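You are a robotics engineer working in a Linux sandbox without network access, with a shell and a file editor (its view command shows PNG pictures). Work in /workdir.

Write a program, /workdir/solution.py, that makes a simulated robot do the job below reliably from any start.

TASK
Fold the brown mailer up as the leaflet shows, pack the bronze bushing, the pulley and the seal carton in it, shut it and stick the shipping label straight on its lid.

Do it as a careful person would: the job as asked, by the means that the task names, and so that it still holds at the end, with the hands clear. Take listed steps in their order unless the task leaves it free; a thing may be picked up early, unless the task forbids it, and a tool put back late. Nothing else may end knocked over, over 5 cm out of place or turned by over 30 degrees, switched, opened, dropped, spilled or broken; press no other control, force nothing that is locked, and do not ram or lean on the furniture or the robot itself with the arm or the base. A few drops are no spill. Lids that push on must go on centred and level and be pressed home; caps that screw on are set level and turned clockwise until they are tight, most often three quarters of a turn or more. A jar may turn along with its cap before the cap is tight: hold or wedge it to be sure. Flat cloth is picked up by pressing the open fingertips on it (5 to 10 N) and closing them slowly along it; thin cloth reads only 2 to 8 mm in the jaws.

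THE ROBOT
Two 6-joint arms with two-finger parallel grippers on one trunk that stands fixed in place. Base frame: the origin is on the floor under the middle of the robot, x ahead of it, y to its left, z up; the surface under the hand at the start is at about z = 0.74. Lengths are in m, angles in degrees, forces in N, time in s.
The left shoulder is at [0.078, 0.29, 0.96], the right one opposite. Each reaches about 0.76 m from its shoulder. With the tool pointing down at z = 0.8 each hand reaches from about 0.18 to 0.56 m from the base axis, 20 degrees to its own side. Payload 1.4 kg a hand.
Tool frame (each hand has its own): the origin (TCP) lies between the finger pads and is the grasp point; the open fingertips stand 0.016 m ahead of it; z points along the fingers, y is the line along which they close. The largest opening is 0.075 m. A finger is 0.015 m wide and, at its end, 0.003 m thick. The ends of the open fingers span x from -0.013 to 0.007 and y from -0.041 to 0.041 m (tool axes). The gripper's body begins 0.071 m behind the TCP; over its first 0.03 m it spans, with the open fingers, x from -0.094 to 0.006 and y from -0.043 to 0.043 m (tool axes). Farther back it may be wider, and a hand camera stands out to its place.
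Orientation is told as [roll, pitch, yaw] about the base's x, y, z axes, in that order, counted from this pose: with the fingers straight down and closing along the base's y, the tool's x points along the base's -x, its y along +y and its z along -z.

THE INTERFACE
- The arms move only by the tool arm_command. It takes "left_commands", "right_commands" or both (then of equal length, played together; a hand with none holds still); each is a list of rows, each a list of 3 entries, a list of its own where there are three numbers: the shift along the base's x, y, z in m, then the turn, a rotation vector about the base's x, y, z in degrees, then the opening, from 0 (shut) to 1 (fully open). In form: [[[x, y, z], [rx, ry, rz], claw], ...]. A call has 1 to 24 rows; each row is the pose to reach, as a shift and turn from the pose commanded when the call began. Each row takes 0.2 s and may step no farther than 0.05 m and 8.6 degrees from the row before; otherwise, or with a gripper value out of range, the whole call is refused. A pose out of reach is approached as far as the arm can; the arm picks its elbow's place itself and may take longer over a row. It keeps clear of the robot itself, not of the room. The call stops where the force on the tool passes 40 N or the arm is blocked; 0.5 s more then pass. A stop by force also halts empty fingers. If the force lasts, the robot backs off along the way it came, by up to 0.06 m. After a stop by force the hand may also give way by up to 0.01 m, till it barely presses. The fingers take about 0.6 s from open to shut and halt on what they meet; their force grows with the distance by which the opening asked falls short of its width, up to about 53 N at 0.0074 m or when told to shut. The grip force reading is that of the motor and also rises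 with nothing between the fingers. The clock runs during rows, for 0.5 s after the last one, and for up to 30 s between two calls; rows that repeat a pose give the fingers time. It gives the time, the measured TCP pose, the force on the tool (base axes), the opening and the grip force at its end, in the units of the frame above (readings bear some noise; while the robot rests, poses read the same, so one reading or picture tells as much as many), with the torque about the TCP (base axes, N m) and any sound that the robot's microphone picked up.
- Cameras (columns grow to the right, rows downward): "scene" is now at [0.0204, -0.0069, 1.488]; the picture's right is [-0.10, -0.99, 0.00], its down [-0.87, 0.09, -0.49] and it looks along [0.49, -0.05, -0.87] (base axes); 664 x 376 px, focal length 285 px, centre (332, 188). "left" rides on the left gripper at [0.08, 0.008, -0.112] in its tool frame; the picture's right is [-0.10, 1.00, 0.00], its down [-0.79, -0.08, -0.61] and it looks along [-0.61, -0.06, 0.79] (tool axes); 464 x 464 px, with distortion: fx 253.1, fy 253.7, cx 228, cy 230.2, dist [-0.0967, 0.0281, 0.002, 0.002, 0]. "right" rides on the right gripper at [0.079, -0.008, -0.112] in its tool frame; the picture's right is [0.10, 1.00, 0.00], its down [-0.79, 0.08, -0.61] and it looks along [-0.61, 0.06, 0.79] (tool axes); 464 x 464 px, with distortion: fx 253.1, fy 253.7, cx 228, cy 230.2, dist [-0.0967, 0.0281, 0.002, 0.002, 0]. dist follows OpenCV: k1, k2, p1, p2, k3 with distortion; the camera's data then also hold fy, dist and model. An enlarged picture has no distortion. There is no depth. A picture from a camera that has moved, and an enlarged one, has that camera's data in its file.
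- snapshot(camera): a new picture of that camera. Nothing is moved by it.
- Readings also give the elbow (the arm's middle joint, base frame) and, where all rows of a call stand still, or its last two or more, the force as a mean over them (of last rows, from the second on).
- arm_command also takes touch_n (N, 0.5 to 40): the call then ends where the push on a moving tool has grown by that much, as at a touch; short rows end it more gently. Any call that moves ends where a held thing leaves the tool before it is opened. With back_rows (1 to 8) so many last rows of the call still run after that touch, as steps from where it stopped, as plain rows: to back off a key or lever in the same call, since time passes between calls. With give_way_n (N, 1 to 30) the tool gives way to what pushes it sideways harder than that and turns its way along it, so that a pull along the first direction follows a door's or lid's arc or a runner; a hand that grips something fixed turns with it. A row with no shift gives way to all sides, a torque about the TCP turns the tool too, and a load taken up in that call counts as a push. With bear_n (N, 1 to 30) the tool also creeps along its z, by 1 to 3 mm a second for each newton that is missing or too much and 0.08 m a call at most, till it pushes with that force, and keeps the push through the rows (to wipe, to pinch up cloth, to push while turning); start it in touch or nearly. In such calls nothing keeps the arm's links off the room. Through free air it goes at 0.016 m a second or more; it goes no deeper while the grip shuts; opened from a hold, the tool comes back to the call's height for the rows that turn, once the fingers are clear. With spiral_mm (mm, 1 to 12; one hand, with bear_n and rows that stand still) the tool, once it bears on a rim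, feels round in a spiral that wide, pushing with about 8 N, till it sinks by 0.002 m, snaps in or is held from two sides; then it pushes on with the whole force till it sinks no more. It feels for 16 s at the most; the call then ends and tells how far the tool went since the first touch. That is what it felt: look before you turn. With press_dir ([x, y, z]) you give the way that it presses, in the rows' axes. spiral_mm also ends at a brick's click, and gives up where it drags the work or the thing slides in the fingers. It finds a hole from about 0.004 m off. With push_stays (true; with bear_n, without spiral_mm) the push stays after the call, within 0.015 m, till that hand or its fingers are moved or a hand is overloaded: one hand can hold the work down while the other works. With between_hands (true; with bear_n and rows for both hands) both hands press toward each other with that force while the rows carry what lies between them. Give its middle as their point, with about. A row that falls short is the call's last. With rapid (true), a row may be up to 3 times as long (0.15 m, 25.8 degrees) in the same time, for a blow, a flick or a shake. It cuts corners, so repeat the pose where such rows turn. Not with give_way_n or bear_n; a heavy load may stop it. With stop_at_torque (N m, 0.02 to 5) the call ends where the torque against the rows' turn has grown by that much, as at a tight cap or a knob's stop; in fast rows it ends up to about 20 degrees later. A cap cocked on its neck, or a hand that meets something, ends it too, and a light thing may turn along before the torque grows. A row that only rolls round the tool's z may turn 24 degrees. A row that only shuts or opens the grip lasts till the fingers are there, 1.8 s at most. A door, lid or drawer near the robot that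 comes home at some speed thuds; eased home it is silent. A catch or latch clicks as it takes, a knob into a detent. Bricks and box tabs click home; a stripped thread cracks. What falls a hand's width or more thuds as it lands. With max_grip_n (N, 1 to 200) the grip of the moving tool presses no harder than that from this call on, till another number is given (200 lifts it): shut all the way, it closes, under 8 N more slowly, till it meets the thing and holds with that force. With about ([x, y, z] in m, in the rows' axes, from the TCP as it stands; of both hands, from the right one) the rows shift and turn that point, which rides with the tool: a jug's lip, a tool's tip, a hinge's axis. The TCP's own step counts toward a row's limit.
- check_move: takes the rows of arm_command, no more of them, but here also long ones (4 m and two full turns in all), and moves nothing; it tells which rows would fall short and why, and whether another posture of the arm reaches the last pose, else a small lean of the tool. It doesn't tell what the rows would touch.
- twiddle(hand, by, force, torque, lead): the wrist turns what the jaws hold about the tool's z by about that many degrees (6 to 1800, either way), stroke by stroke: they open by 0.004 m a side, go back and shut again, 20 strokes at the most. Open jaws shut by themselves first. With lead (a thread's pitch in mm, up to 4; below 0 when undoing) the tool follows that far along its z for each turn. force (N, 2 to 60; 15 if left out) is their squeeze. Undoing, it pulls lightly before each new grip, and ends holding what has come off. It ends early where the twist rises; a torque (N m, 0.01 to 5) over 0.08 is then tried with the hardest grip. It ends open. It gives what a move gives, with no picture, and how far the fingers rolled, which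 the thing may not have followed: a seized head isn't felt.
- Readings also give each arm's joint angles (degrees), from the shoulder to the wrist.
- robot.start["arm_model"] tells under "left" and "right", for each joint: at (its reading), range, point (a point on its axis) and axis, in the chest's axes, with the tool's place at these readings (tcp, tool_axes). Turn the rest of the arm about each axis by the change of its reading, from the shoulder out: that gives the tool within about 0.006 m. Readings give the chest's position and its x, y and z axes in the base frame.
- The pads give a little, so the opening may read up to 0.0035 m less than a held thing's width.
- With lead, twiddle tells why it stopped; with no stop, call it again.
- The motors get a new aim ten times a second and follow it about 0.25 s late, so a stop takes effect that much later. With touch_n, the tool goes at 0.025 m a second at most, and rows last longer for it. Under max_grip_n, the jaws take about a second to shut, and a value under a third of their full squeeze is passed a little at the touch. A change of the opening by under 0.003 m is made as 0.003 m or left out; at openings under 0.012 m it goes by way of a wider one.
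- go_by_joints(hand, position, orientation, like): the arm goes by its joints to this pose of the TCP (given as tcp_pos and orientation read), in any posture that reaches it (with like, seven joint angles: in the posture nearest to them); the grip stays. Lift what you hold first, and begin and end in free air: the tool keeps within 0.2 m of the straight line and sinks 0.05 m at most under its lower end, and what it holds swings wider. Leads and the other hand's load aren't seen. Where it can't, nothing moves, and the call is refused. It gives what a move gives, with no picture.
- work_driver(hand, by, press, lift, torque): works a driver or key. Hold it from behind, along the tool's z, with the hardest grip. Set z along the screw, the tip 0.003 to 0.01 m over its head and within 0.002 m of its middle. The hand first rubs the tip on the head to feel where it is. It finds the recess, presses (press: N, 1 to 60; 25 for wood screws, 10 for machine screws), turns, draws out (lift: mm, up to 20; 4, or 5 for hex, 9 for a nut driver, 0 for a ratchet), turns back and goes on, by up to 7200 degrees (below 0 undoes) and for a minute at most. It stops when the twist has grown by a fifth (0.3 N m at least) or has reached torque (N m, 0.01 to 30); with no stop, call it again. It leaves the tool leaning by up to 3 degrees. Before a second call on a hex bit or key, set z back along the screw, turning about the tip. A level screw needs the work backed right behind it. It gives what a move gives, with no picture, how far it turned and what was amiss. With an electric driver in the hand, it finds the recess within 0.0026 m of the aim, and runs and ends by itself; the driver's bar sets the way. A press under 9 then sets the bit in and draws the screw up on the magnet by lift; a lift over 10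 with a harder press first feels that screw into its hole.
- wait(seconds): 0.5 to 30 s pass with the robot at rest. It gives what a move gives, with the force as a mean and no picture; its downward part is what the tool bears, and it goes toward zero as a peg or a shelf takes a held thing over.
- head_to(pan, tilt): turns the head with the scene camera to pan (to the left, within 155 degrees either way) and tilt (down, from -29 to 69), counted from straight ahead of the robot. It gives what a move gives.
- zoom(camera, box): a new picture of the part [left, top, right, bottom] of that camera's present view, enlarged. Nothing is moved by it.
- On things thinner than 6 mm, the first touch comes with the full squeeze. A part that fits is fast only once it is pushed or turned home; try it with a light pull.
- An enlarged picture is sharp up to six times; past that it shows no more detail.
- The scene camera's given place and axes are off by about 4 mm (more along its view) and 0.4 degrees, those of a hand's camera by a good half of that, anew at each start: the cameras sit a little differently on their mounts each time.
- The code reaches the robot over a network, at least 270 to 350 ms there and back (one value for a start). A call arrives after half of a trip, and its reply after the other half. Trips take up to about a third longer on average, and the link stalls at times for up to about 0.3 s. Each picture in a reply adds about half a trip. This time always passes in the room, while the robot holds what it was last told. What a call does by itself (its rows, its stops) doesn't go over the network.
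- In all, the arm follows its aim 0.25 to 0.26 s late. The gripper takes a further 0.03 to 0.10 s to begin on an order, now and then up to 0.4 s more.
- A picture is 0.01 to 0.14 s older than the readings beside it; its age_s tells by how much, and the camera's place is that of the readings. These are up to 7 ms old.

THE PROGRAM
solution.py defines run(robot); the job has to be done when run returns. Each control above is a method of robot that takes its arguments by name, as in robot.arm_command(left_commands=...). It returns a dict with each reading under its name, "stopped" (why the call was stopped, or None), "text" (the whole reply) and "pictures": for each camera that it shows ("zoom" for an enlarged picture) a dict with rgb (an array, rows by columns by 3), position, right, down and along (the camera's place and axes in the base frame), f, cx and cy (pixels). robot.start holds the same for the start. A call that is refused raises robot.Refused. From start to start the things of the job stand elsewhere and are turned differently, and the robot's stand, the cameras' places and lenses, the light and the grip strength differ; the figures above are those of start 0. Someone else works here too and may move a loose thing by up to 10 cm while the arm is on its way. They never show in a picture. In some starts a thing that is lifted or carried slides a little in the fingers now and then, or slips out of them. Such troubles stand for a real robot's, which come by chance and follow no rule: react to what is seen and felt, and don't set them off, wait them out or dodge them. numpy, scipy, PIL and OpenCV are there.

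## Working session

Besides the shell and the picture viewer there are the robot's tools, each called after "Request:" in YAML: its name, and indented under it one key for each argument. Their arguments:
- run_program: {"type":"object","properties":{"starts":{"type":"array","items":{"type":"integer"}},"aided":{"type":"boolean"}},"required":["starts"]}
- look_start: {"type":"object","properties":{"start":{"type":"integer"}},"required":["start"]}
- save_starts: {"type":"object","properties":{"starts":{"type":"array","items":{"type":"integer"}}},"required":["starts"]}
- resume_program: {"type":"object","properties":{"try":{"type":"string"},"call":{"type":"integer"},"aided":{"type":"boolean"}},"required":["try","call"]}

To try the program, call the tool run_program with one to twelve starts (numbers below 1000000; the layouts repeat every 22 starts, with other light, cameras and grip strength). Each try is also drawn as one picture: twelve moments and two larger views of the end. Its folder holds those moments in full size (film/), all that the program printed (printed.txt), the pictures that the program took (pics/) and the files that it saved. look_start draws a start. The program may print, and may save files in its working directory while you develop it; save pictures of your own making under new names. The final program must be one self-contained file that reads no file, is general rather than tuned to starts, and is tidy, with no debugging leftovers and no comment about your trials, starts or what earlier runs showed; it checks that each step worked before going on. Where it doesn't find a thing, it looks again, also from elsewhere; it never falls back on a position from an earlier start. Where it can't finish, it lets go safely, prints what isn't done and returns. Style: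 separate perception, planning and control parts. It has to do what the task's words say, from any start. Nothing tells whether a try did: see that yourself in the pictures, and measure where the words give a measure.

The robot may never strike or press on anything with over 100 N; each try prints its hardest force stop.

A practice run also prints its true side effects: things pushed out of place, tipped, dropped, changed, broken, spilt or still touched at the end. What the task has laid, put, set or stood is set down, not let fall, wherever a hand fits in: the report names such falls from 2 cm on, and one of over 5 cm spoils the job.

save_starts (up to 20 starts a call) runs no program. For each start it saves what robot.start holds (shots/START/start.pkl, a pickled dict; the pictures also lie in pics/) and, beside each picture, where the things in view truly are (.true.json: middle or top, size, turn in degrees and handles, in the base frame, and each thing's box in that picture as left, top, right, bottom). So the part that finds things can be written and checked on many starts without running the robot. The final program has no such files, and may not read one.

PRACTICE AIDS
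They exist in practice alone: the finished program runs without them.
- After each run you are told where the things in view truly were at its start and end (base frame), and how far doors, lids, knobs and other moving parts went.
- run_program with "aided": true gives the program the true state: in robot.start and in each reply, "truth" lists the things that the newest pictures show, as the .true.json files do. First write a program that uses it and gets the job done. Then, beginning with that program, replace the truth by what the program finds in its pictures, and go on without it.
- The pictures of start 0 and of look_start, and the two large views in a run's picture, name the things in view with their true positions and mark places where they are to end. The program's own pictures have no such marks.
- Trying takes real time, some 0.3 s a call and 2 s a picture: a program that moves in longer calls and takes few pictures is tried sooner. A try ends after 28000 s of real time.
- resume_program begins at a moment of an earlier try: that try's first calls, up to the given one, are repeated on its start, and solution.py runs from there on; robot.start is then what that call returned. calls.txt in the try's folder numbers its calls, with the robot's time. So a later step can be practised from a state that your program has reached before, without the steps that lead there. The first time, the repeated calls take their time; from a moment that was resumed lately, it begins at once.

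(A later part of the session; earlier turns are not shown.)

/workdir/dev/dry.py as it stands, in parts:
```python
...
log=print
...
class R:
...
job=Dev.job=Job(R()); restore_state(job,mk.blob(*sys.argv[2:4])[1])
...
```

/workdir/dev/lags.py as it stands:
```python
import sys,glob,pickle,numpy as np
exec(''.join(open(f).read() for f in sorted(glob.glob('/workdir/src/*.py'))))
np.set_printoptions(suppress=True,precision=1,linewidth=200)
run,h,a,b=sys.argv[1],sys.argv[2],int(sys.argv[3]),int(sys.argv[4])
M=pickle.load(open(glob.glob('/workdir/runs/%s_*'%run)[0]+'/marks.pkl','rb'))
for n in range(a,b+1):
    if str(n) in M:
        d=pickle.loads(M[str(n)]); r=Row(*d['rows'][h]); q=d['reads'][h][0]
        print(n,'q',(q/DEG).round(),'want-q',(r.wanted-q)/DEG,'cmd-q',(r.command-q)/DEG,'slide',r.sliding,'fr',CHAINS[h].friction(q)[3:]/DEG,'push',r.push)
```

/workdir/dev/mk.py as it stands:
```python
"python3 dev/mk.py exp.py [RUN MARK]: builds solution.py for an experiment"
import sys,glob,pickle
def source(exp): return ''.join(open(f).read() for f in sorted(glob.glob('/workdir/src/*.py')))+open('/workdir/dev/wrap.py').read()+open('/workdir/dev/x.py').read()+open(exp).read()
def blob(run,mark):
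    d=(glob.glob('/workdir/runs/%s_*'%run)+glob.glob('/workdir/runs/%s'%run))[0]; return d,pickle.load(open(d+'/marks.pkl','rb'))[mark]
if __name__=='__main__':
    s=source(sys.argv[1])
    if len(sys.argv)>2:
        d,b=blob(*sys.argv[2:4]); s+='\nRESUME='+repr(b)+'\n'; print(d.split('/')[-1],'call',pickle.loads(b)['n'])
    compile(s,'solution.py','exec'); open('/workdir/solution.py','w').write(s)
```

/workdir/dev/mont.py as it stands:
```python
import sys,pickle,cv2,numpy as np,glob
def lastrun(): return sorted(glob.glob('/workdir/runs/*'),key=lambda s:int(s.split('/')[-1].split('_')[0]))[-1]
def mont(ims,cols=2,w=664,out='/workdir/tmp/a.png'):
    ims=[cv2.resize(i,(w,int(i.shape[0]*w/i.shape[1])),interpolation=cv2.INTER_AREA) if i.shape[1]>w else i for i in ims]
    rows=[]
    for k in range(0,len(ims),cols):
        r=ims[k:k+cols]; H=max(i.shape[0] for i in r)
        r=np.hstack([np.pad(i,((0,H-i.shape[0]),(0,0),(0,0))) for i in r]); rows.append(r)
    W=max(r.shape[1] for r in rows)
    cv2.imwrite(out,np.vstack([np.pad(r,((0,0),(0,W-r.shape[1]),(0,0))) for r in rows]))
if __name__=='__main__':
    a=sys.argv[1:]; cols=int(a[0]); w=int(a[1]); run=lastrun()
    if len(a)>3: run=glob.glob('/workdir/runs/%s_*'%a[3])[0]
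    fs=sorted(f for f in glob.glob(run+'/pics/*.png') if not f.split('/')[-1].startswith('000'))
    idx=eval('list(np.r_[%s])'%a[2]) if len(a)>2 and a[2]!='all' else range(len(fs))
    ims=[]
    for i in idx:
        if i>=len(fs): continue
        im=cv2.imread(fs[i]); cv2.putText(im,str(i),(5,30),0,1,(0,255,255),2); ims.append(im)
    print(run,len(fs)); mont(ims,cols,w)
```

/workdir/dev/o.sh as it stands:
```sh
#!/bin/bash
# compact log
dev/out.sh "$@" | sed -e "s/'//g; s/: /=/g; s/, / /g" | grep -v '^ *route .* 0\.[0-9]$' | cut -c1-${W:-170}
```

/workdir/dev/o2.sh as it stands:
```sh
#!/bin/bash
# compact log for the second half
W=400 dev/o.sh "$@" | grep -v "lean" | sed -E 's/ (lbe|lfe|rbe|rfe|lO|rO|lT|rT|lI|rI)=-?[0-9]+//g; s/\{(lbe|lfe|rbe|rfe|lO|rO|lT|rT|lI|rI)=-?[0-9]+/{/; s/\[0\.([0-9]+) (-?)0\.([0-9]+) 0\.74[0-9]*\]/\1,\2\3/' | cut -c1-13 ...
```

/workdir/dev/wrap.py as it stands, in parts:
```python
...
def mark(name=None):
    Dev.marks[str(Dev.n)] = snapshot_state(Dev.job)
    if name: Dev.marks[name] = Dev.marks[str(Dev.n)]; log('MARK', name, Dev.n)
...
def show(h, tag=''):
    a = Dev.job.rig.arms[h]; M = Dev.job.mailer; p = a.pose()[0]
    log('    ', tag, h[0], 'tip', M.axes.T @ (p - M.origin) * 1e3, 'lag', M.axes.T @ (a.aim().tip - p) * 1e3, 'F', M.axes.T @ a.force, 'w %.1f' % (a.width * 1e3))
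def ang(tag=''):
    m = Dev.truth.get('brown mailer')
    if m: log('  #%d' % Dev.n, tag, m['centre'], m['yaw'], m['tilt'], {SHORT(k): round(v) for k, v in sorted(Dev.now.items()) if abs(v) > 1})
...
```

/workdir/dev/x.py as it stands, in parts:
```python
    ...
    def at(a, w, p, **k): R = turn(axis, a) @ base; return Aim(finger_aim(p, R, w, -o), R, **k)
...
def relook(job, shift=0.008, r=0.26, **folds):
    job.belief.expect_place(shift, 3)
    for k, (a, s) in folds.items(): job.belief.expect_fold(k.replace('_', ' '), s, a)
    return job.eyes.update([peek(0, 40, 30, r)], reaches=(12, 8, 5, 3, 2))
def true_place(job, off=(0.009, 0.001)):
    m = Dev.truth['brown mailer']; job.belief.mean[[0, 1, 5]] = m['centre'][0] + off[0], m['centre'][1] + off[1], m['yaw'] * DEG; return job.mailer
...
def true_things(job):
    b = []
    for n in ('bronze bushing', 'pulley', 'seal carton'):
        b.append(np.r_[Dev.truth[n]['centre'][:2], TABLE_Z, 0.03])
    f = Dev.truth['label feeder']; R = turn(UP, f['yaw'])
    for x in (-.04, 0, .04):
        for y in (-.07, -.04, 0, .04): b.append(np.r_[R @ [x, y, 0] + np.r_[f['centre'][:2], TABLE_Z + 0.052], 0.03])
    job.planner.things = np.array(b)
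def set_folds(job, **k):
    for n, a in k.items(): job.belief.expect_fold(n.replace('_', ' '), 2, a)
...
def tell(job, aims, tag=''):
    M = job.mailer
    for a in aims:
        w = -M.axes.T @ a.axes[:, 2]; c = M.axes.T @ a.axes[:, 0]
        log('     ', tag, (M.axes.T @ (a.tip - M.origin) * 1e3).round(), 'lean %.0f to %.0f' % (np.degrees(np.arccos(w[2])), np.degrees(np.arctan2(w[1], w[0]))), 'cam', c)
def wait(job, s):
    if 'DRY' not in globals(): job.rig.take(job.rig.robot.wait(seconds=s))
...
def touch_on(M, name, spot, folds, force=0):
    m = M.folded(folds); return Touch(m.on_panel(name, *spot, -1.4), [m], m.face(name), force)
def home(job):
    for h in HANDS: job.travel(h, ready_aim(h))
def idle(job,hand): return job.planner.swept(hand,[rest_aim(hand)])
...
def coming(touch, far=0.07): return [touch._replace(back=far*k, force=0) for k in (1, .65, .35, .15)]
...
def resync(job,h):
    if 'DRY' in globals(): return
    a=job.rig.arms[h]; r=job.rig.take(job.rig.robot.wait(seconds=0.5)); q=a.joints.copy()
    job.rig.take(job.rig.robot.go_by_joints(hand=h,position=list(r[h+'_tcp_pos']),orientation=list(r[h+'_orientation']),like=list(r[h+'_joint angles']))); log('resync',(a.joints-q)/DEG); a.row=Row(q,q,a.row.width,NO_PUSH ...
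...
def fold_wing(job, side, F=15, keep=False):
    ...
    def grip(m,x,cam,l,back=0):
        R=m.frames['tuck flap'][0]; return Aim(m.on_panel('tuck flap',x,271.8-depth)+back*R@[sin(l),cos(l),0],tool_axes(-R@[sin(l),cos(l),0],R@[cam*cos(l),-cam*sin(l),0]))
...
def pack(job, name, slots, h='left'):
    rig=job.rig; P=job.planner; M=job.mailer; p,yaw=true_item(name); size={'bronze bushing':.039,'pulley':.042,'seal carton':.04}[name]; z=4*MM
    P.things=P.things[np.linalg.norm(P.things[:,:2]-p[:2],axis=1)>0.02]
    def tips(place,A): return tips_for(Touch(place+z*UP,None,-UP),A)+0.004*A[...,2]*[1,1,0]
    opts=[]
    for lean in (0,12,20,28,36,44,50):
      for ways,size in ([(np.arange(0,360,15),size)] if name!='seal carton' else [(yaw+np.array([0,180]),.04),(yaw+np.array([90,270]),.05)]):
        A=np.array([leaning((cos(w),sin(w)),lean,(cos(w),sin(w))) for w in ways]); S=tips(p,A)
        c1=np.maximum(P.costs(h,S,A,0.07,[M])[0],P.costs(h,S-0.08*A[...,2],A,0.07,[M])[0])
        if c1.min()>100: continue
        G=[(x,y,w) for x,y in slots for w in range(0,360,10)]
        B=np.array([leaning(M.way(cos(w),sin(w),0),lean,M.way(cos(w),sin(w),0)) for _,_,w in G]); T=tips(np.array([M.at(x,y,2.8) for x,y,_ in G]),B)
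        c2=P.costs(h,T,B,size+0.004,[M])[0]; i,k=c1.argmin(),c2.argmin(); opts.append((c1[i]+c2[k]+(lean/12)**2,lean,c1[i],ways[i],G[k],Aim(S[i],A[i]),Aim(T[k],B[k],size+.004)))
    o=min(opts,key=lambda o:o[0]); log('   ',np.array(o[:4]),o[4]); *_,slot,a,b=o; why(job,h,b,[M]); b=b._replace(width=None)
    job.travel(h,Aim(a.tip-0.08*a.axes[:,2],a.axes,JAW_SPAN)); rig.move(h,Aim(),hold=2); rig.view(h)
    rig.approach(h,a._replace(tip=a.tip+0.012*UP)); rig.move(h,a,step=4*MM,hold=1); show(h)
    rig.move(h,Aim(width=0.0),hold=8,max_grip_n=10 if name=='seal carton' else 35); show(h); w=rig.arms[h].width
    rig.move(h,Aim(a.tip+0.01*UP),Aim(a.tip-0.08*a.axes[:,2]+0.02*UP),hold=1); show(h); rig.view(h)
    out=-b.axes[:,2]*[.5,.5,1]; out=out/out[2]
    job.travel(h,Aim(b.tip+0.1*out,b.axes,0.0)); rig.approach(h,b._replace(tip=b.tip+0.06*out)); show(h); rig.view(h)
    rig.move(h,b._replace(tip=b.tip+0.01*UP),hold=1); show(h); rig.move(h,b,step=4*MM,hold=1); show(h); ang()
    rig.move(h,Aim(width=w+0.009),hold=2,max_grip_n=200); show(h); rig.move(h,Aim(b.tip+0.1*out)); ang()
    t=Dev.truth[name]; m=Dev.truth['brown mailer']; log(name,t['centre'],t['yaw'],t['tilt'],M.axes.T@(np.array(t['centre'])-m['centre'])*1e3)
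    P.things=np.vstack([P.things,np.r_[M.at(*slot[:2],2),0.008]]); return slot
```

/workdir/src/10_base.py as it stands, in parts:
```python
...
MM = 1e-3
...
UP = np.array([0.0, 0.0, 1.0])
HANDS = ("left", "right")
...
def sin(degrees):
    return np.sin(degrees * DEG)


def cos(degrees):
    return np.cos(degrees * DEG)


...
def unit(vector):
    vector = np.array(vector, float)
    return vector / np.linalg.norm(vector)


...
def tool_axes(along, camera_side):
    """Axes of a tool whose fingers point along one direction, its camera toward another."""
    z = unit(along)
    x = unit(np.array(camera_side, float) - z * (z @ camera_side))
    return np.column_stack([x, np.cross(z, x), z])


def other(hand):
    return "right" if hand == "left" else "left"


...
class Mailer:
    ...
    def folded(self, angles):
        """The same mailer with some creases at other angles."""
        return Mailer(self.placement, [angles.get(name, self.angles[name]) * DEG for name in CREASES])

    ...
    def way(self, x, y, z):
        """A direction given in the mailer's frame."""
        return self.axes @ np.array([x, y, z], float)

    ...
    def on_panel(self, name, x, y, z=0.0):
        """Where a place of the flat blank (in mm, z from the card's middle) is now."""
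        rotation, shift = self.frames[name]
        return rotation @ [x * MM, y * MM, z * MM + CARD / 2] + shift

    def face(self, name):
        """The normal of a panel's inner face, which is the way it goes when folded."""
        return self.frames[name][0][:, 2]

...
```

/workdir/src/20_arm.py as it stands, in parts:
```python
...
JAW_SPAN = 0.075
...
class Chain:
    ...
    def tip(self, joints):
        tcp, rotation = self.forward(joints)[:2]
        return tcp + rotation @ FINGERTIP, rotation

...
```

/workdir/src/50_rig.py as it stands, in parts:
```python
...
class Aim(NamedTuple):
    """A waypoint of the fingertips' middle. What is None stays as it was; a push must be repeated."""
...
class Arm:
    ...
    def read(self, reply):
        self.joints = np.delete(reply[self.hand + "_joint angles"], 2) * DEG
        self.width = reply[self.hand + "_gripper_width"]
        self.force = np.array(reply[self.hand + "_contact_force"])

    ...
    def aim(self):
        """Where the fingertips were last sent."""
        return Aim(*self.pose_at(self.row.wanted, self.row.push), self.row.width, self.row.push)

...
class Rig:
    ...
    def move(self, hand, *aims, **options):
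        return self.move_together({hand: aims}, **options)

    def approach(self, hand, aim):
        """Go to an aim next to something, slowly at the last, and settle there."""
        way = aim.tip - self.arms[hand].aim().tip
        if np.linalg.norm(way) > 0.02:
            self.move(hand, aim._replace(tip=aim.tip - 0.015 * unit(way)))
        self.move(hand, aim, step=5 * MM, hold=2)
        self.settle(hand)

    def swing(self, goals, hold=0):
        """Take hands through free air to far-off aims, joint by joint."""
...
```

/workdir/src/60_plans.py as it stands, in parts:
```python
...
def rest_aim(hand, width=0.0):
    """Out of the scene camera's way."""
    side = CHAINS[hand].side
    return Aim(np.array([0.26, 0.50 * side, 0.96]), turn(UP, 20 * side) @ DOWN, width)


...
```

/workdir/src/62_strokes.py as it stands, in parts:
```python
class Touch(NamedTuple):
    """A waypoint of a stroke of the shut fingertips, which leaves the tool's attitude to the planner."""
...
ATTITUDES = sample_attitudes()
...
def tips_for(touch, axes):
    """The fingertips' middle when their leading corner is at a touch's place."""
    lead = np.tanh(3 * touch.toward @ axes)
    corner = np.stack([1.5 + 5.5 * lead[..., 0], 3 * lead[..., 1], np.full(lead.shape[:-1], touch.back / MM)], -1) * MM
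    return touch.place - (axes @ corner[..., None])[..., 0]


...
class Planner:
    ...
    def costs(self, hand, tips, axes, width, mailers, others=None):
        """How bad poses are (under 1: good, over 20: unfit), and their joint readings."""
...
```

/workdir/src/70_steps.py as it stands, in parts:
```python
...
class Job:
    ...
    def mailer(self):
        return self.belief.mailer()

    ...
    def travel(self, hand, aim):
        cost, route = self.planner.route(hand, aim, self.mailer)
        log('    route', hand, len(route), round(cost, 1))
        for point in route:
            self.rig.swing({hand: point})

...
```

```bash
cd /workdir; dev/o2.sh 5 320 all | tail -70
```

```text
resync [ 0. 0. 0. -0.1 -0.1 -0.1]
resync [ 0.1 0. -0.1 -0.1 -0.1 0. ]
grip 0.1 (-45 -1 -24 0)
 l tip [-44.7 -51.7 39.2] lag [-0.3 0. 0.8] F [-1.1 -0.7 3.5] w 2.7
 l tip [-45.4 -50.7 39.9] lag [ 0.4 -0.9 0.1] F [-2.6 -1.2 14.1] w 2.7
 #408 gripped 334,034 -90.0 0 {bw=89 fw=90 lW=93 l=-38}
right lid wing stroke 1.0983843981581134
 r tip [114.5 106. 78.2] lag [-0.1 -0.3 0.6] F [ 0.9 -0.6 0.9] w 0.0
 #412 334,034 -90.0 0 {bw=89 fw=90}
 #413 miss [0. 1. 4.] 334,034 -90.0 0 {bw=90 fw=90 rW=4}
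 #414 miss [-2. -0. 0.] 334,034 -90.0 2 {bw=91 fw=91 rW=13}
 #415 miss [-2. -5. -0.] 334,034 -90.0 2 {bw=91 fw=91 rW=41}
 #416 miss [2. 2. 1.] 334,034 -90.0 1 {bw=91 fw=90 rW=34}
 #417 miss [-0. -5. -4.] 334,034 -90.0 0 {fw=90 l=-44 rW=26 tf=72}
 #418 miss [-1. -4. 2.] 334,034 -90.0 0 {bw=90 fw=90 l=-43 rW=15 tf=72}
 #419 miss [-2. 0. 1.] 334,034 -90.0 0 {bw=89 fw=90 l=-47 rW=6 tf=72}
 #421 rest 334,034 -90.0 0 {bw=89 fw=90 lW=93 l=-39 rW=20}
MARK rightwing 421
 #427 pic0 scene fit 0.71 [344.5 34.3] -89.8 {fw=91 bw=90 l=-39 tf=72 lW=93 rW=20}
MARK wings 427
 [ 5.6 28. 0.1 199. ] (-5 -6 270)
 why {b=7} margin 57 body 11 arm 321 table 10 [ 48. 33. 118. 13. 112. 45.]
 l tip [-324.9 277.2 5.7] lag [-0.2 0.1 1.3] F [0.6 0.3 1.4] w 74.9
 l tip [-324.3 277.3 5.7] lag [-0.8 0.1 1.3] F [ 0.9 -0.9 4.4] w 49.2
 l tip [-314.7 240.4 94.4] lag [1.7 1.4 3.2] F [0.4 4.1 0.3] w 49.2
 l tip [ -5.7 -14.8 68.3] lag [0.7 0.4 1.5] F [-0.7 -1.1 1.2] w 49.2
 l tip [-6.5 0.8 19.2] lag [1.5 0.7 0.6] F [-0.9 -0.6 1.2] w 49.2
 l tip [-5.4 1.8 12.3] lag [ 0.4 -0.3 -2.5] F [-0.1 -1.5 4.9] w 49.2
 #448 328,026 -90.0 0 {bw=90 fw=90 lW=93 l=-30}
 l tip [-6.3 1. 8. ] lag [1.3 0.5 1.8] F [-0.6 -1.3 3. ] w 58.1
 #450 328,026 -90.0 0 {bw=90 fw=90 lW=93 l=-30 tf=74}
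seal carton [0.328 0.04 0.751] 88.0 0 [-14. 0.1 10. ]
MARK p1 450
 [ 5.9 20. 0. 105. ] (47 0 180)
 why {b=6 fw=1 bw=5 l=5} margin 60 body 110 arm 296 table 9 [ 47. 43. 98. 28. 78. -40.]
 l tip [-404.3 123.3 3.1] lag [-1.4 2. 2.9] F [-0.3 -0.8 1.9] w 75.0
 l tip [-404.5 123.7 3.1] lag [-1.2 1.6 2.9] F [ 0.1 -1.1 3.4] w 42.0
 l tip [-430. 116.3 99.3] lag [-2.1 2. 1.9] F [-0.7 -0.5 -2.6] w 42.0
 route left 2 1.0
 l tip [43. 0.1 67.5] lag [-0.2 -0.1 1.2] F [-0.5 -0.3 1.1] w 42.0
 l tip [53.2 -1.7 15.8] lag [0.6 1.7 2.9] F [-0.4 0.1 1. ] w 42.0
 l tip [53.9 -1.1 9.1] lag [-0.1 1.1 -0.3] F [-1. 0.1 2.3] w 42.0
 #471 328,026 -90.0 0 {bw=90 fw=90 l=-32 rW=20}
 l tip [53.5 -0. 9.1] lag [ 0.3 0. -0.3] F [-0.6 -1.4 2.9] w 50.9
 #473 331,027 -91.0 0 {bw=89 fw=90 l=-32 rW=20 tf=74}
pulley [0.332 -0.007 0.751] 33.0 0 [34. 0.9 10. ]
MARK p2 473
 [ 0.6 0. 0. 105. ] (-57 0 180)
 why {b=7 fw=3 bw=7 l=7} margin 47 body 116 arm 356 table 10 [ 42. 41. 102. 41. 91. -47.]
 l tip [-434.8 -42.8 3.3] lag [-1.5 2.9 0.7] F [-0.2 -0.1 2. ] w 74.9
 l tip [-434.4 -42.6 2.9] lag [-2. 2.6 1.1] F [-0.4 -1.4 3.6] w 38.8
 l tip [-435.6 -39.7 100. ] lag [-0.8 -0.3 4. ] F [-0.1 0.6 -2.7] w 38.8
 l tip [-56.2 -0.6 63.2] lag [0.7 0.6 3.6] F [-1.2 -2.2 0. ] w 38.8
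 l tip [-55.7 -0.1 15.8] lag [0.2 0.1 1. ] F [0.5 0.6 0.8] w 38.8
 l tip [-55.3 -0.7 6.7] lag [-0.2 0.7 0.1] F [-0.3 -1. 2. ] w 38.8
 #497 332,03 -91.0 0 {bw=89 fw=90 lW=93 l=-39}
 l tip [-55.4 0.1 6.3] lag [-0.1 -0.1 0.5] F [0. 0.3 1.4] w 47.9
 #499 332,03 -91.0 0 {bw=89 fw=90 lW=93 l=-39 tf=69}
bronze bushing [0.334 0.094 0.752] 48.0 0 [-64. 2.2 11. ]
 #503 pic10 scene fit 0.70 [342. 30.4] -91.2 {fw=91 bw=90 l=-39 tf=72 lW=93 rW=20}
MARK packed 503
calls 503 real 204 s
/workdir/runs/077_start5 12
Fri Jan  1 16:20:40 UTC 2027
```

View /workdir/tmp/a.png

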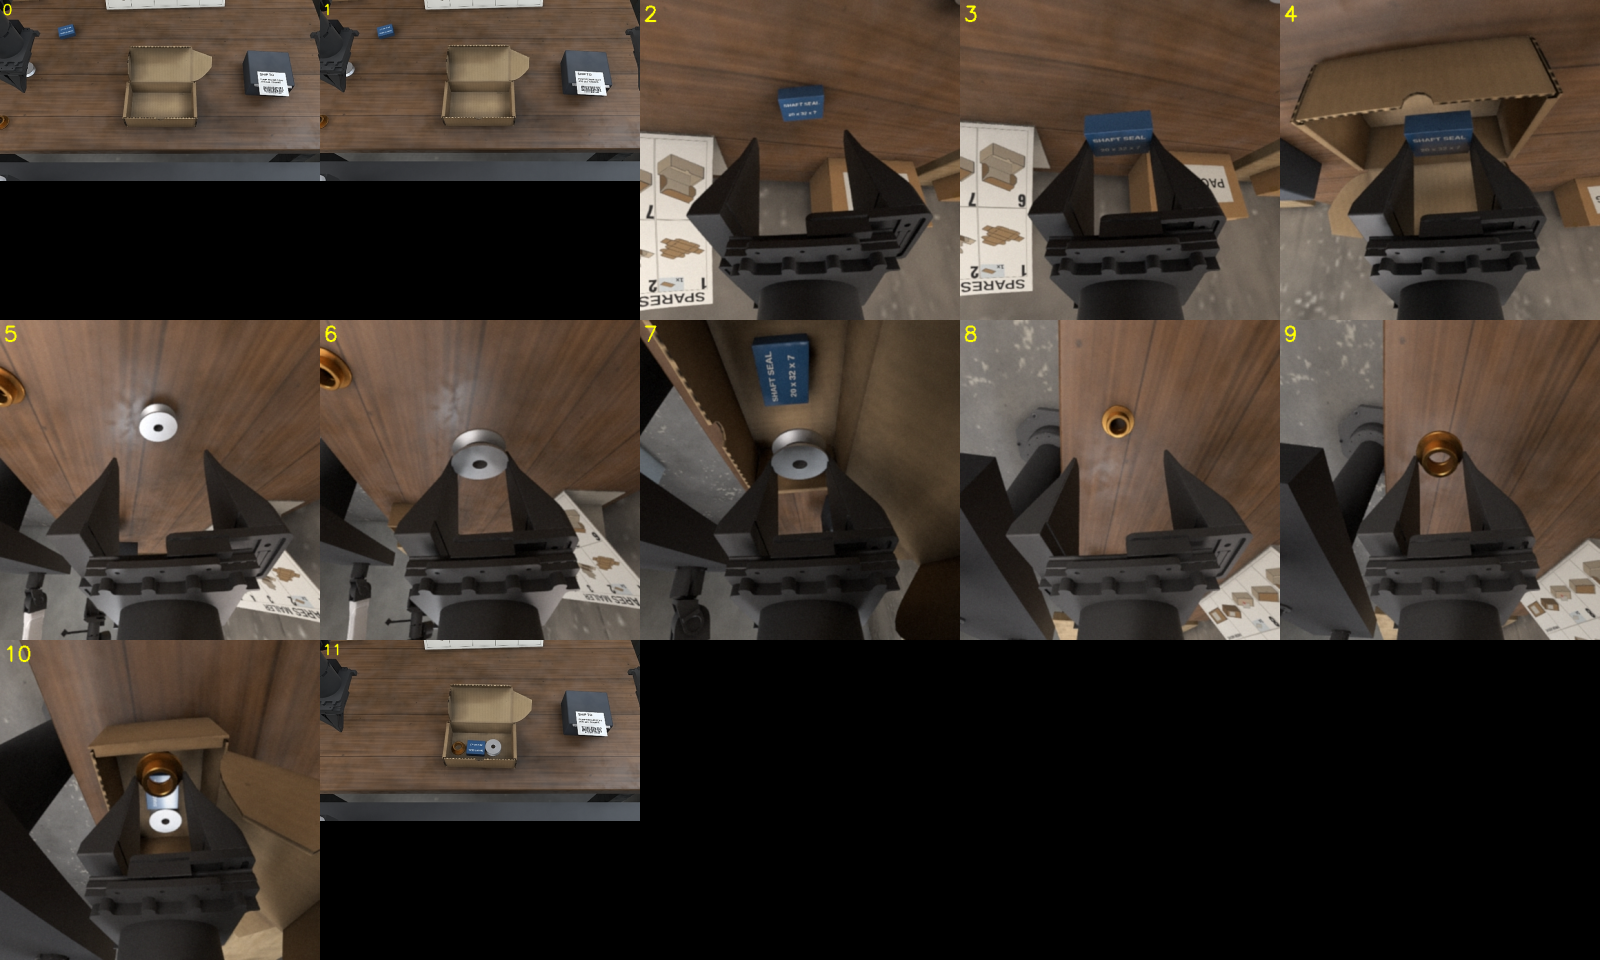

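```bash
cd /workdir
cat >> dev/x.py <<'E'
def wing_touches(M, side):
    sx=-1 if side=='left' else 1; name=side+' lid wing'; a0=M.angles[name]; l0=M.angles['lid']; T=[]
    steep=ATTITUDES[ATTITUDES[:,2,2]<-cos(33)]
    def spot(a): return sx*(82+np.interp(a,[20,100],[30,42])),np.interp(a,[40,110],[137,159])
    for a in (a0-55,a0-30): T.append(touch_on(M,name,spot(a),{name:a})._replace(mailers=[M.folded({'lid':l0+(a-a0+55)*.4})],attitudes=steep))
    for a,l in [(a,np.interp(a-a0,[0,17,50,85,135],[l0+14,-18,-18,-20,-30])) for a in np.linspace(a0,135,9)]+[(150,-36),(163,-43),(172,-50),(172,-54)]:
        t=touch_on(M,name,spot(a),{name:a,'lid':l},(0.4*max(a,0)+30)/(abs(spot(a)[0])-82)*(a>a0))
        T.append(t._replace(mailers=[M.folded({name:a+np.interp(a,[0,70],[25,0]),'lid':l})],attitudes=steep if a<a0+40 else None))
    return name, coming(T[0])+T
E
cat > dev/e31.py <<'E'
def exp(job):
    true_things(job)
    resync(job,'right'); resync(job,'left'); fold_wing(job,'right'); home(job); relook(job); mark('wings')
E
python3 dev/dry.py dev/e31.py 075 wingL
```

```text
grip 0.1 (-45, -1, -24, 0)
       [-45. -52.  40.] lean 24 to 180 cam [-0.9 -0.  -0.4]
    route left 1 0.0
right lid wing stroke 73.78052592232825
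       [106.  80. 111.] lean 17 to -28 cam [-0.8 -0.6  0.1]
       [108.  85.  70.] lean 31 to 12 cam [-0.5 -0.8  0.4]
       [110.  39.  94.] lean 31 to 12 cam [-0.5 -0.8  0.4]
       [ 67.  39. 119.] lean 35 to -20 cam [-0.5 -0.8  0.2]
       [39. 78. 99.] lean 35 to -20 cam [-0.7 -0.6  0.3]
       [39. 80. 97.] lean 35 to -20 cam [-0.7 -0.6  0.3]
    route right 1 0.0
    route left 1 0.0
    route right 1 0.1
ok 420
```

```bash
cd /workdir; python3 - <<'E'
s=open('dev/x.py').read()
a=s.rindex("    for a in (a0-55,a0-30): T.append"); b=s.rindex("    for a,l in [(a,np.interp(a-a0,[0,17,50,85,135],[l0+14")
s=s[:a]+'''    for l in (min(l0,-10),(min(l0,-10)-10)/2): T.append(Touch(M.at(sx*113,64-70*sin(l),82),[M.folded({'lid':l})],M.way(0,-1,0),attitudes=steep))
'''+s[b:].replace("[l0+14,-18,-18,-20,-30]","[-10,-10,-12,-18,-30]")
open('dev/x.py','w').write(s)
E
python3 dev/dry.py dev/e31.py 075 wingL
```

```text
grip 0.1 (-45, -1, -24, 0)
       [-45. -52.  40.] lean 24 to 180 cam [-0.9 -0.  -0.4]
    route left 1 0.0
right lid wing stroke 0.09677045051776514
       [139. 118. 118.] lean 31 to 12 cam [-0.7 -0.6  0.5]
       [116.  99.  79.] lean 31 to 12 cam [-0.7 -0.6  0.5]
       [109.  36.  92.] lean 31 to 12 cam [-0.7 -0.6  0.5]
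       [ 69.  38. 118.] lean 25 to -8 cam [-0.7 -0.6  0.3]
       [39. 78. 99.] lean 35 to -20 cam [-0.7 -0.6  0.3]
       [39. 80. 97.] lean 35 to -20 cam [-0.7 -0.6  0.3]
    route right 1 0.1
    route left 1 0.0
    route right 1 0.1
ok 420
```

```bash
cd /workdir; cat >> dev/x.py <<'E'
def straddle(M, l, t, x, cam, side, nt=0, nl=0, s=54, back=0):
    r=np.interp(l,[0,30,66,72,80,90],[24,36,35,26,12,-5])
    m=M.folded({'lid':l,'tuck flap':t}); F=m.on_panel('tuck flap',x,214.2+r,-1.4-np.interp(l,[70,78],[0,5])); R=m.on_panel('lid',x,114.6+s,-1.4)
    least=np.interp(l,[0,30,31],[10,0,-30])
    if R[2]<F[2]+0.058*sin(least): R=F+0.058*M.way(0,cos(least),sin(least))
    y=unit(R-F); X=M.way(1,0,0); z=np.cross(y,X); w=np.linalg.norm(R-F)
    A=tool_axes(z*cos(side)-X*sin(side),cam*(X*cos(side)+z*sin(side)))
    return Aim((F+R)/2-back*A[:,2],A,w,nt*m.face('tuck flap')+nl*m.face('lid')),m
def shut(job, hands=HANDS):
    rig=job.rig; P=job.planner; M=job.mailer; l0,t0=M.angles['lid'],M.angles['tuck flap']
    S=[(l0,t0,0,0),(max(l0+12,-12),t0,.3,0),(5,t0+3,.5,0),(18,t0+8,1,0),(29,84,2,0),(37,92,2.8,0),(44,101,3.2,1),(50,108,3.5,2.5),(54,112,3.5,3),(59,112,3.5,3),(64,110,3.5,3),(69,106,3,4),(74,102,1,4.5),(82,97,0,5),(90,92,0,8)]
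    G=[(h,x,cam,side) for h in hands for x in (0,) for cam in (-1,1) for side in (-20,-10,0,10,20)]
    def cost(g):
        A=[straddle(M,l0,t0,*g[1:],back=.025)]+[straddle(M,l,t,*g[1:]) for l,t,_,_ in S[::3]]
        return max(P.costs(g[0],a.tip[None]+0.004*UP,a.axes[None],a.width+.004,[m],idle(job,other(g[0])))[0][0] for a,m in A)+(g[3]/30)**2
    g=min(G,key=cost); h=g[0]; log('shut',g,cost(g)); aims=[straddle(M,l,t,*g[1:],nt,nl)[0] for l,t,nt,nl in S]; tell(job,aims[::3]); log([round(a.width*1e3) for a in aims])
    job.travel(h,straddle(M,l0,t0,*g[1:],back=.025)[0]); rig.approach(h,straddle(M,l0,t0,*g[1:],back=.012)[0]); show(h); mark('shutready')
    rig.move(h,*aims[:3],step=10*MM,hold=1,may_slip=3); ang(); show(h)
    for a in aims[3:]: rig.move(h,a,step=8*MM,hold=1,may_slip=3); ang(); show(h)
    mark('entered'); wait(job,2); ang(); a=rig.arms[h].aim(); rig.move(h,Aim(),Aim(a.tip+0.008*UP),hold=2); ang('eased'); rig.move(h,Aim(a.tip+0.08*UP)); ang('pressed'); set_folds(job,lid=88,tuck_flap=92)
E
cat > dev/e31.py <<'E'
def exp(job):
    true_things(job)
    resync(job,'right'); resync(job,'left'); fold_wing(job,'right'); home(job); relook(job); mark('wings')
    if job.mailer.angles['right lid wing']<80: return
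    job.rig.swing({'right':rest_aim('right')})
    pack(job,'seal carton',[(-5,y) for y in (-12,-6,0,6,12)]); mark('p1')
    pack(job,'pulley',[(47,y) for y in (-8,-4,0,4,8)]); mark('p2')
    pack(job,'bronze bushing',[(-57,y) for y in (-12,-6,0,6,12)]); home(job); relook(job); mark('packed')
    shut(job); home(job); relook(job,lid=(86,6)); mark('shut'); wait(job,10); ang()
E
python3 dev/dry.py dev/e31.py 075 wingL | tail -12
```

```text
    route right 1 0.2
shut ('left', 0, -1, -10) 2.20954523267265
       [ -0. 129. 168.] lean 14 to -135 cam [-1.   0.  -0.2]
       [ -0.  19. 158.] lean 11 to -158 cam [-1.   0.  -0.2]
       [ -0. -12. 106.] lean 11 to 160 cam [-1.  -0.  -0.2]
       [ -0. -17.  87.] lean 18 to -125 cam [-1.   0.  -0.2]
       [ -0. -25.  75.] lean 16 to -129 cam [-1.   0.  -0.2]
[58, 58, 58, 58, 58, 59, 54, 51, 48, 48, 49, 50, 51, 52, 52]
    route left 1 0.0
    route left 1 0.0
    route right 1 0.0
ok 490
```

```bash
cd /workdir; python3 dev/mk.py dev/e31.py 075 wingL
```

```text
075_start5 call 398
```

Request:
resume_program:
  try: "075_start5"
  call: 398
  aided: true

```text
start 5: the program ran to its end; ended at 1118 s after 68 calls; force stops 0; side effects: mp pulley was dropped, not set down; pulley was let fall 11 cm into its place; picture: runs/078_start5/film.png
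truly, at the start (base frame, m): brown mailer middle [0.353, 0.16, 0.741], turned -91.0 degrees; bronze bushing middle [0.293, 0.471, 0.749], turned 61.0 degrees; brown mailer inside top [0.357, 0.16, 0.743], turned -91.0 degrees; pulley middle [0.457, 0.446, 0.748], turned 45.0 degrees; seal carton middle [0.604, 0.357, 0.748], turned 109.0 degrees; shipping label middle [0.375, -0.267, 0.815], turned -94.0 degrees; label feeder middle [0.423, -0.27, 0.777], turned -94.0 degrees; brown mailer left front ear middle [0.274, 0.275, 0.741], turned to -0.0 degrees (shut 90.0, open 0.0); brown mailer left outer wall middle [0.356, 0.285, 0.741], turned to -0.0 degrees (shut 90.0, open 0.0); brown mailer left wall top middle [0.357, 0.32, 0.741], turned to -0.0 degrees (shut 90.0, open 0.0); brown mailer left inner wall middle [0.358, 0.354, 0.741], turned to -0.0 degrees (shut 90.0, open 0.0); brown mailer front wall middle [0.27, 0.162, 0.741], turned to 0.0 degrees (shut 90.0, open 0.0); brown mailer left back ear middle [0.437, 0.271, 0.741], turned to 0.0 degrees (shut 90.0, open 0.0); brown mailer back wall middle [0.436, 0.158, 0.741], turned to -0.0 degrees (shut 90.0, open 0.0); brown mailer right front ear middle [0.269, 0.05, 0.741], turned to -0.0 degrees (shut 90.0, open 0.0); brown mailer left lid wing middle [0.52, 0.261, 0.741], turned to 0.0 degrees (shut 90.0, open 0.0)
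truly, at the end (base frame, m): brown mailer middle [0.329, 0.032, 0.741], turned -90.0 degrees; bronze bushing middle [0.293, 0.471, 0.749], turned 61.0 degrees; brown mailer inside top [0.333, 0.033, 0.743], turned -90.0 degrees; pulley middle [0.47, 0.285, 0.748], turned 28.0 degrees; seal carton middle [0.321, 0.043, 0.751], turned 88.0 degrees; shipping label middle [0.375, -0.267, 0.815], turned -94.0 degrees; brown mailer left lid wing middle [0.391, 0.114, 0.858], turned to 92.9 degrees (shut 90.0, open 0.0); brown mailer tuck flap middle [0.422, 0.033, 0.907], turned to 74.2 degrees (shut 90.0, open 0.0); brown mailer left wall top middle [0.329, 0.123, 0.805], turned to 87.8 degrees (shut 90.0, open 0.0); brown mailer lid middle [0.41, 0.033, 0.845], turned to -35.6 degrees (shut 90.0, open 0.0); brown mailer left outer wall middle [0.329, 0.126, 0.773], turned to 89.6 degrees (shut 90.0, open 0.0); brown mailer left inner wall middle [0.329, 0.119, 0.774], turned to 91.5 degrees (shut 90.0, open 0.0); brown mailer back wall middle [0.381, 0.033, 0.773], turned to 89.6 degrees (shut 90.0, open 0.0); brown mailer right lid wing middle [0.392, -0.048, 0.858], turned to 92.4 degrees (shut 90.0, open 0.0); brown mailer front wall middle [0.278, 0.032, 0.773], turned to 90.3 degrees (shut 90.0, open 0.0); brown mailer right wall top middle [0.33, -0.058, 0.805], turned to 84.1 degrees (shut 90.0, open 0.0)
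truly, parts that move: brown mailer left front ear turns from 90 (shut) to 0 (open) degrees: -0 at the start, -0 to -0 on the way, -0 at the end; brown mailer left outer wall turns from 90 (shut) to 0 (open) degrees: -0 at the start, -0 to 89.6 on the way, 89.6 at the end; brown mailer left wall top turns from 90 (shut) to 0 (open) degrees: -0 at the start, -0 to 87.8 on the way, 87.8 at the end; brown mailer left inner wall turns from 90 (shut) to 0 (open) degrees: -0 at the start, -0 to 91.5 on the way, 91.5 at the end; brown mailer front wall turns from 90 (shut) to 0 (open) degrees: 0 at the start, 0 to 91.2 on the way, 90.3 at the end; brown mailer left back ear turns from 90 (shut) to 0 (open) degrees: 0 at the start, 0 to 0 on the way, 0 at the end; brown mailer back wall turns from 90 (shut) to 0 (open) degrees: -0 at the start, -0 to 91.2 on the way, 89.6 at the end; brown mailer right front ear turns from 90 (shut) to 0 (open) degrees: -0 at the start, -0 to -0 on the way, -0 at the end
```

```bash
cd /workdir; dev/o2.sh 5 320 all > tmp/o.txt; head -20 tmp/o.txt; grep -E "^(seal|pulley|bronze)" tmp/o.txt; sed -n '/MARK packed/,$p' tmp/o.txt
```

```text
resync [ 0. 0. 0. -0.1 -0.1 -0.1]
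resync [ 0.1 0. -0.1 -0.1 -0.1 0. ]
grip 0.1 (-45 -1 -24 0)
 l tip [-48.4 -55.4 37.7] lag [3.4 3.7 2.3] F [-1.3 -1.8 3.3] w 2.7
 l tip [-48.9 -54.1 38.4] lag [3.9 2.5 1.6] F [-0.7 -0.9 13. ] w 2.7
 #410 gripped 33,035 -89.0 0 {bw=89 fw=90 lW=93 l=-38}
right lid wing stroke 0.09677045051776514
 r tip [117.2 113.2 79.5] lag [-1.3 0.2 -0. ] F [0.9 0.8 0.7] w 0.0
 #413 33,035 -89.0 0 {bw=89 fw=90 lW=93 l=-38}
 #414 miss [-3. -6. 2.] 33,035 -89.0 0 {bw=91 fw=90 rW=9}
 #415 miss [-0. 3. 1.] 33,035 -89.0 0 {bw=91 fw=90 rW=21}
 #416 miss [-0. -3. 2.] 33,035 -89.0 1 {bw=91 fw=91 rW=38}
 #417 miss [ 2. 2. -2.] 33,035 -89.0 1 {fw=91 l=-28 rW=83}
 #418 miss [0. 0. 3.] 33,035 -89.0 0 {fw=90 l=-39 rW=130 tf=72}
 #419 miss [-3. 2. 0.] 33,035 -89.0 0 {bw=88 fw=90 l=-49 rW=152 tf=72}
 #420 miss [-1. 3. 1.] 33,035 -89.0 0 {bw=88 fw=90 l=-52 rW=172 tf=72}
 #422 rest 33,035 -89.0 0 {bw=89 fw=90 lW=93 rW=92}
MARK rightwing 422
 #428 pic0 scene fit 0.60 [342.7 35.7] -89.1 {fw=90 bw=89 l=-38 tf=72 lW=93 rW=92}
MARK wings 428
seal carton [0.321 0.043 0.751] 88.0 0 [-11.1 -7.8 10. ]
```

```bash
cd /workdir; sed -n '/MARK p1/,$p' tmp/o.txt | head -12; python3 dev/lags.py 078 left 402 410 | sed 's/  */ /g' | cut -c1-150; tail -12 runs/078_start5/calls.txt | cut -c1-200; python3 dev/mont.py 4 400 5,6,7 078 2>/dev/null; ls runs/078_start5/pics
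```

```text
MARK p1 450
 [ 12.8 28. 0.1 120. ] (47 -4 170)
 why {b=6 fw=1 bw=7 l=7 lW=6 rW=3} margin 65 body 103 arm 302 table 9 [ 44. 40. 105. 23. 69. -51.]
 l tip [-401.7 133.6 7.3] lag [-1.2 0. -0.3] F [-0.9 -1.7 2.2] w 75.0
 l tip [-400.8 133.6 5.9] lag [-2. 0.1 1.1] F [-0.6 -0.4 3.2] w 42.9
 l tip [-432.7 116. 94.5] lag [-3. -0.6 3.2] F [ 0.6 0.4 -2.4] w 42.9
 route left 2 1.0
 #465 EXTRA {stopped=stopped in row 7 (left hand)=the held thing left the tool; the commanded pose is now the measured one heard=t
 #465 TEXT heard=thud
solution.py" line 1850 in exp
 pack(job,pulley,[(47,y) for y in (-8,-4,0,4,8)]); mark(p2)
 ~~~~^^^^^^^^^^^^^^^^^^^^^^^^^^^^^^^^^^^^^^^^^^^^^^
403 q [ 36. 10. 129. 32. 72. -50.] want-q [-0.1 0. -0.7 -0.1 0. -0.5] cmd-q [ 0. 0.8 -0. -0.8 -0.6 -1. ] slide [ 1. 1. 1. -1. -1. -1.] fr [0.7 0.6 0.6
404 q [ 38. 16. 130. 24. 72. -48.] want-q [ 0.2 0.5 -0.6 -0.4 0.3 0.1] cmd-q [ 0.4 1.3 0.1 -1.1 0.9 0.7] slide [ 1. 1. 1. -1. 1. 1.] fr [0.7 0.6 0.6] 
405 q [ 39. 18. 130. 20. 73. -47.] want-q [-0. 0.4 -0.5 0.3 -0. -0.4] cmd-q [ 0.1 1.2 0.1 -0.5 0.6 0.2] slide [ 1. 1. 1. -1. 1. 1.] fr [0.8 0.6 0.6] p
406 q [ 39. 19. 130. 19. 73. -47.] want-q [ 0.1 0.3 -0.5 0.4 -0. -0.4] cmd-q [ 0.2 1.1 0.1 -0.8 0.6 0.2] slide [ 1. 1. 1. -1. 1. 1.] fr [0.8 0.6 0.6] 
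407 q [ 39. 19. 130. 18. 73. -47.] want-q [ 0.1 0.2 -0.5 1.3 -0. -0.4] cmd-q [ 0.2 1. 0.1 -0.4 0.6 0.2] slide [ 1. 1. 1. -1. 1. 1.] fr [0.8 0.6 0.6] p
408 q [ 39. 19. 130. 19. 73. -47.] want-q [ 0.1 0.1 -0.6 1.2 -0. -0.4] cmd-q [ 0.2 0.9 -0. 1. 0.6 0.2] slide [1. 1. 1. 1. 1. 1.] fr [0.8 0.6 0.6] push
409 q [ 39. 19. 130. 20. 73. -47.] want-q [ 0.1 -0. -0.5 -0.1 -0. -0.3] cmd-q [0.2 0.8 0.1 0.6 0.6 0.3] slide [1. 1. 1. 1. 1. 1.] fr [0.7 0.6 0.6] pus
410 q [ 39. 19. 130. 20. 73. -47.] want-q [ 0.1 0.1 -0.5 -0.1 -0.4 -0.2] cmd-q [0.2 3.1 1.5 1.9 1.5 0.2] slide [1. 1. 1. 1. 1. 1.] fr [0.7 0.6 0.6] pu
455 1099.0 s snapshot
456 1100.6 s arm_command
457 1102.5 s arm_command
458 1103.7 s arm_command
459 1105.2 s arm_command
460 1106.4 s arm_command
461 1108.2 s arm_command
462 1111.9 s arm_command
463 1114.1 s arm_command
464 1114.5 s snapshot
465 1117.8 s arm_command
466 1118.1 s zoom
/workdir/runs/078_start5 8
458_zoom.json
458_zoom.png
489_zoom.json
489_zoom.png
493_left.json
493_left.png
500_left.json
500_left.png
507_left.json
507_left.png
517_left.json
517_left.png
526_left.json
526_left.png
528_zoom.json
528_zoom.png
```

View /workdir/tmp/a.png

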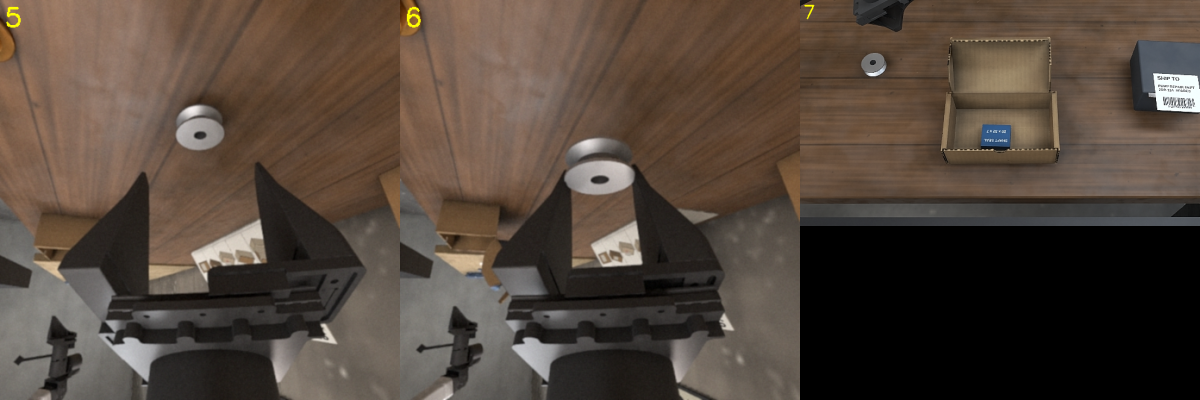

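```bash
cd /workdir
python3 - <<'E'
s=open('dev/x.py').read()
s=s.replace("def tips(place,A): return tips_for(Touch(place+z*UP,None,-UP),A)+0.004*A[...,2]*[1,1,0]","def tips(place,A): return place+0.008*A[...,2]*[1,1,0]+UP*(z+0.007*np.abs(A[...,2,:1]))")
s=s.replace("'seal carton':.04}[name]; z=4*MM","'seal carton':.04}[name]; z=2*MM")
s=s.replace("c1=np.maximum(P.costs(h,S,A,0.07,[M])[0]","c1=np.maximum(P.costs(h,S+3*MM*UP,A,0.07,[M])[0]").replace("c2=P.costs(h,T,B,size+0.004,[M])[0]; i,k","c2=P.costs(h,T+2*MM*UP,B,size+0.004,[M])[0]; i,k")
s=s.replace("+(lean/12)**2,lean,c1[i]","+(lean/8)**2,lean,c1[i]")
s=s.replace("rig.move(h,a,step=4*MM,hold=1); show(h)\n    rig.move(h,Aim(width=0.0),hold=8,max_grip_n=10 if name=='seal carton' else 35)","rig.move(h,a._replace(tip=a.tip-3*MM*UP,push=-2*UP),step=4*MM,hold=2); show(h)\n    rig.move(h,Aim(width=0.0),hold=8,max_grip_n=10 if name=='seal carton' else 200)")
open('dev/x.py','w').write(s)
E
cat > dev/e32.py <<'E'
def exp(job):
    true_things(job); resync(job,'left'); job.rig.move('left',Aim(width=JAW_SPAN),max_grip_n=200); true_place(job)
    pack(job,'pulley',[(47,y) for y in (-8,-4,0,4,8)]); mark('p2')
    pack(job,'bronze bushing',[(-57,y) for y in (-12,-6,0,6,12)]); home(job); relook(job); mark('packed')
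    shut(job); home(job); relook(job,lid=(86,6)); mark('shut'); wait(job,10); ang()
E
python3 dev/dry.py dev/e32.py 078 465 | grep -v "lean"
```

```text
    [13.2 12.   0.  75. ] (47, -8, 330)
      why {'b': 5, 'fw': -4, 'bw': 5, 'l': -2, 'rT': 5, 'rI': 4, 'rW': 6} margin 8 body 77 arm 243 table 8 [ 49.  47.  90.  51. 103. 110.]
    route left 1 0.0
    route left 2 0.0
pulley [0.47, 0.285, 0.748] 28.0 0 [-253.  141.    7.]
    [  4.5  12.    0.  120. ] (-57, 0, 170)
      why {'b': 6, 'fw': 3, 'bw': 7, 'l': 7, 'lfe': 8, 'lT': 4, 'lI': 4, 'lW': 4} margin 57 body 99 arm 363 table 9 [ 39.  35. 113.  31.  81. -60.]
    route left 2 1046.1
    route left 1 0.0
bronze bushing [0.293, 0.471, 0.749] 61.0 0 [-439.  -36.    8.]
    route left 1 0.0
    route right 1 0.3
shut ('left', 0, -1, -10) 3.1877468981957793
[58, 58, 58, 58, 58, 59, 54, 51, 48, 48, 49, 50, 51, 52, 52]
    route left 1 0.0
    route left 1 0.0
    route right 1 0.0
ok 517
```

```bash
cd /workdir; python3 dev/mk.py dev/e32.py 078 465
```

```text
078_start5 call 465
```

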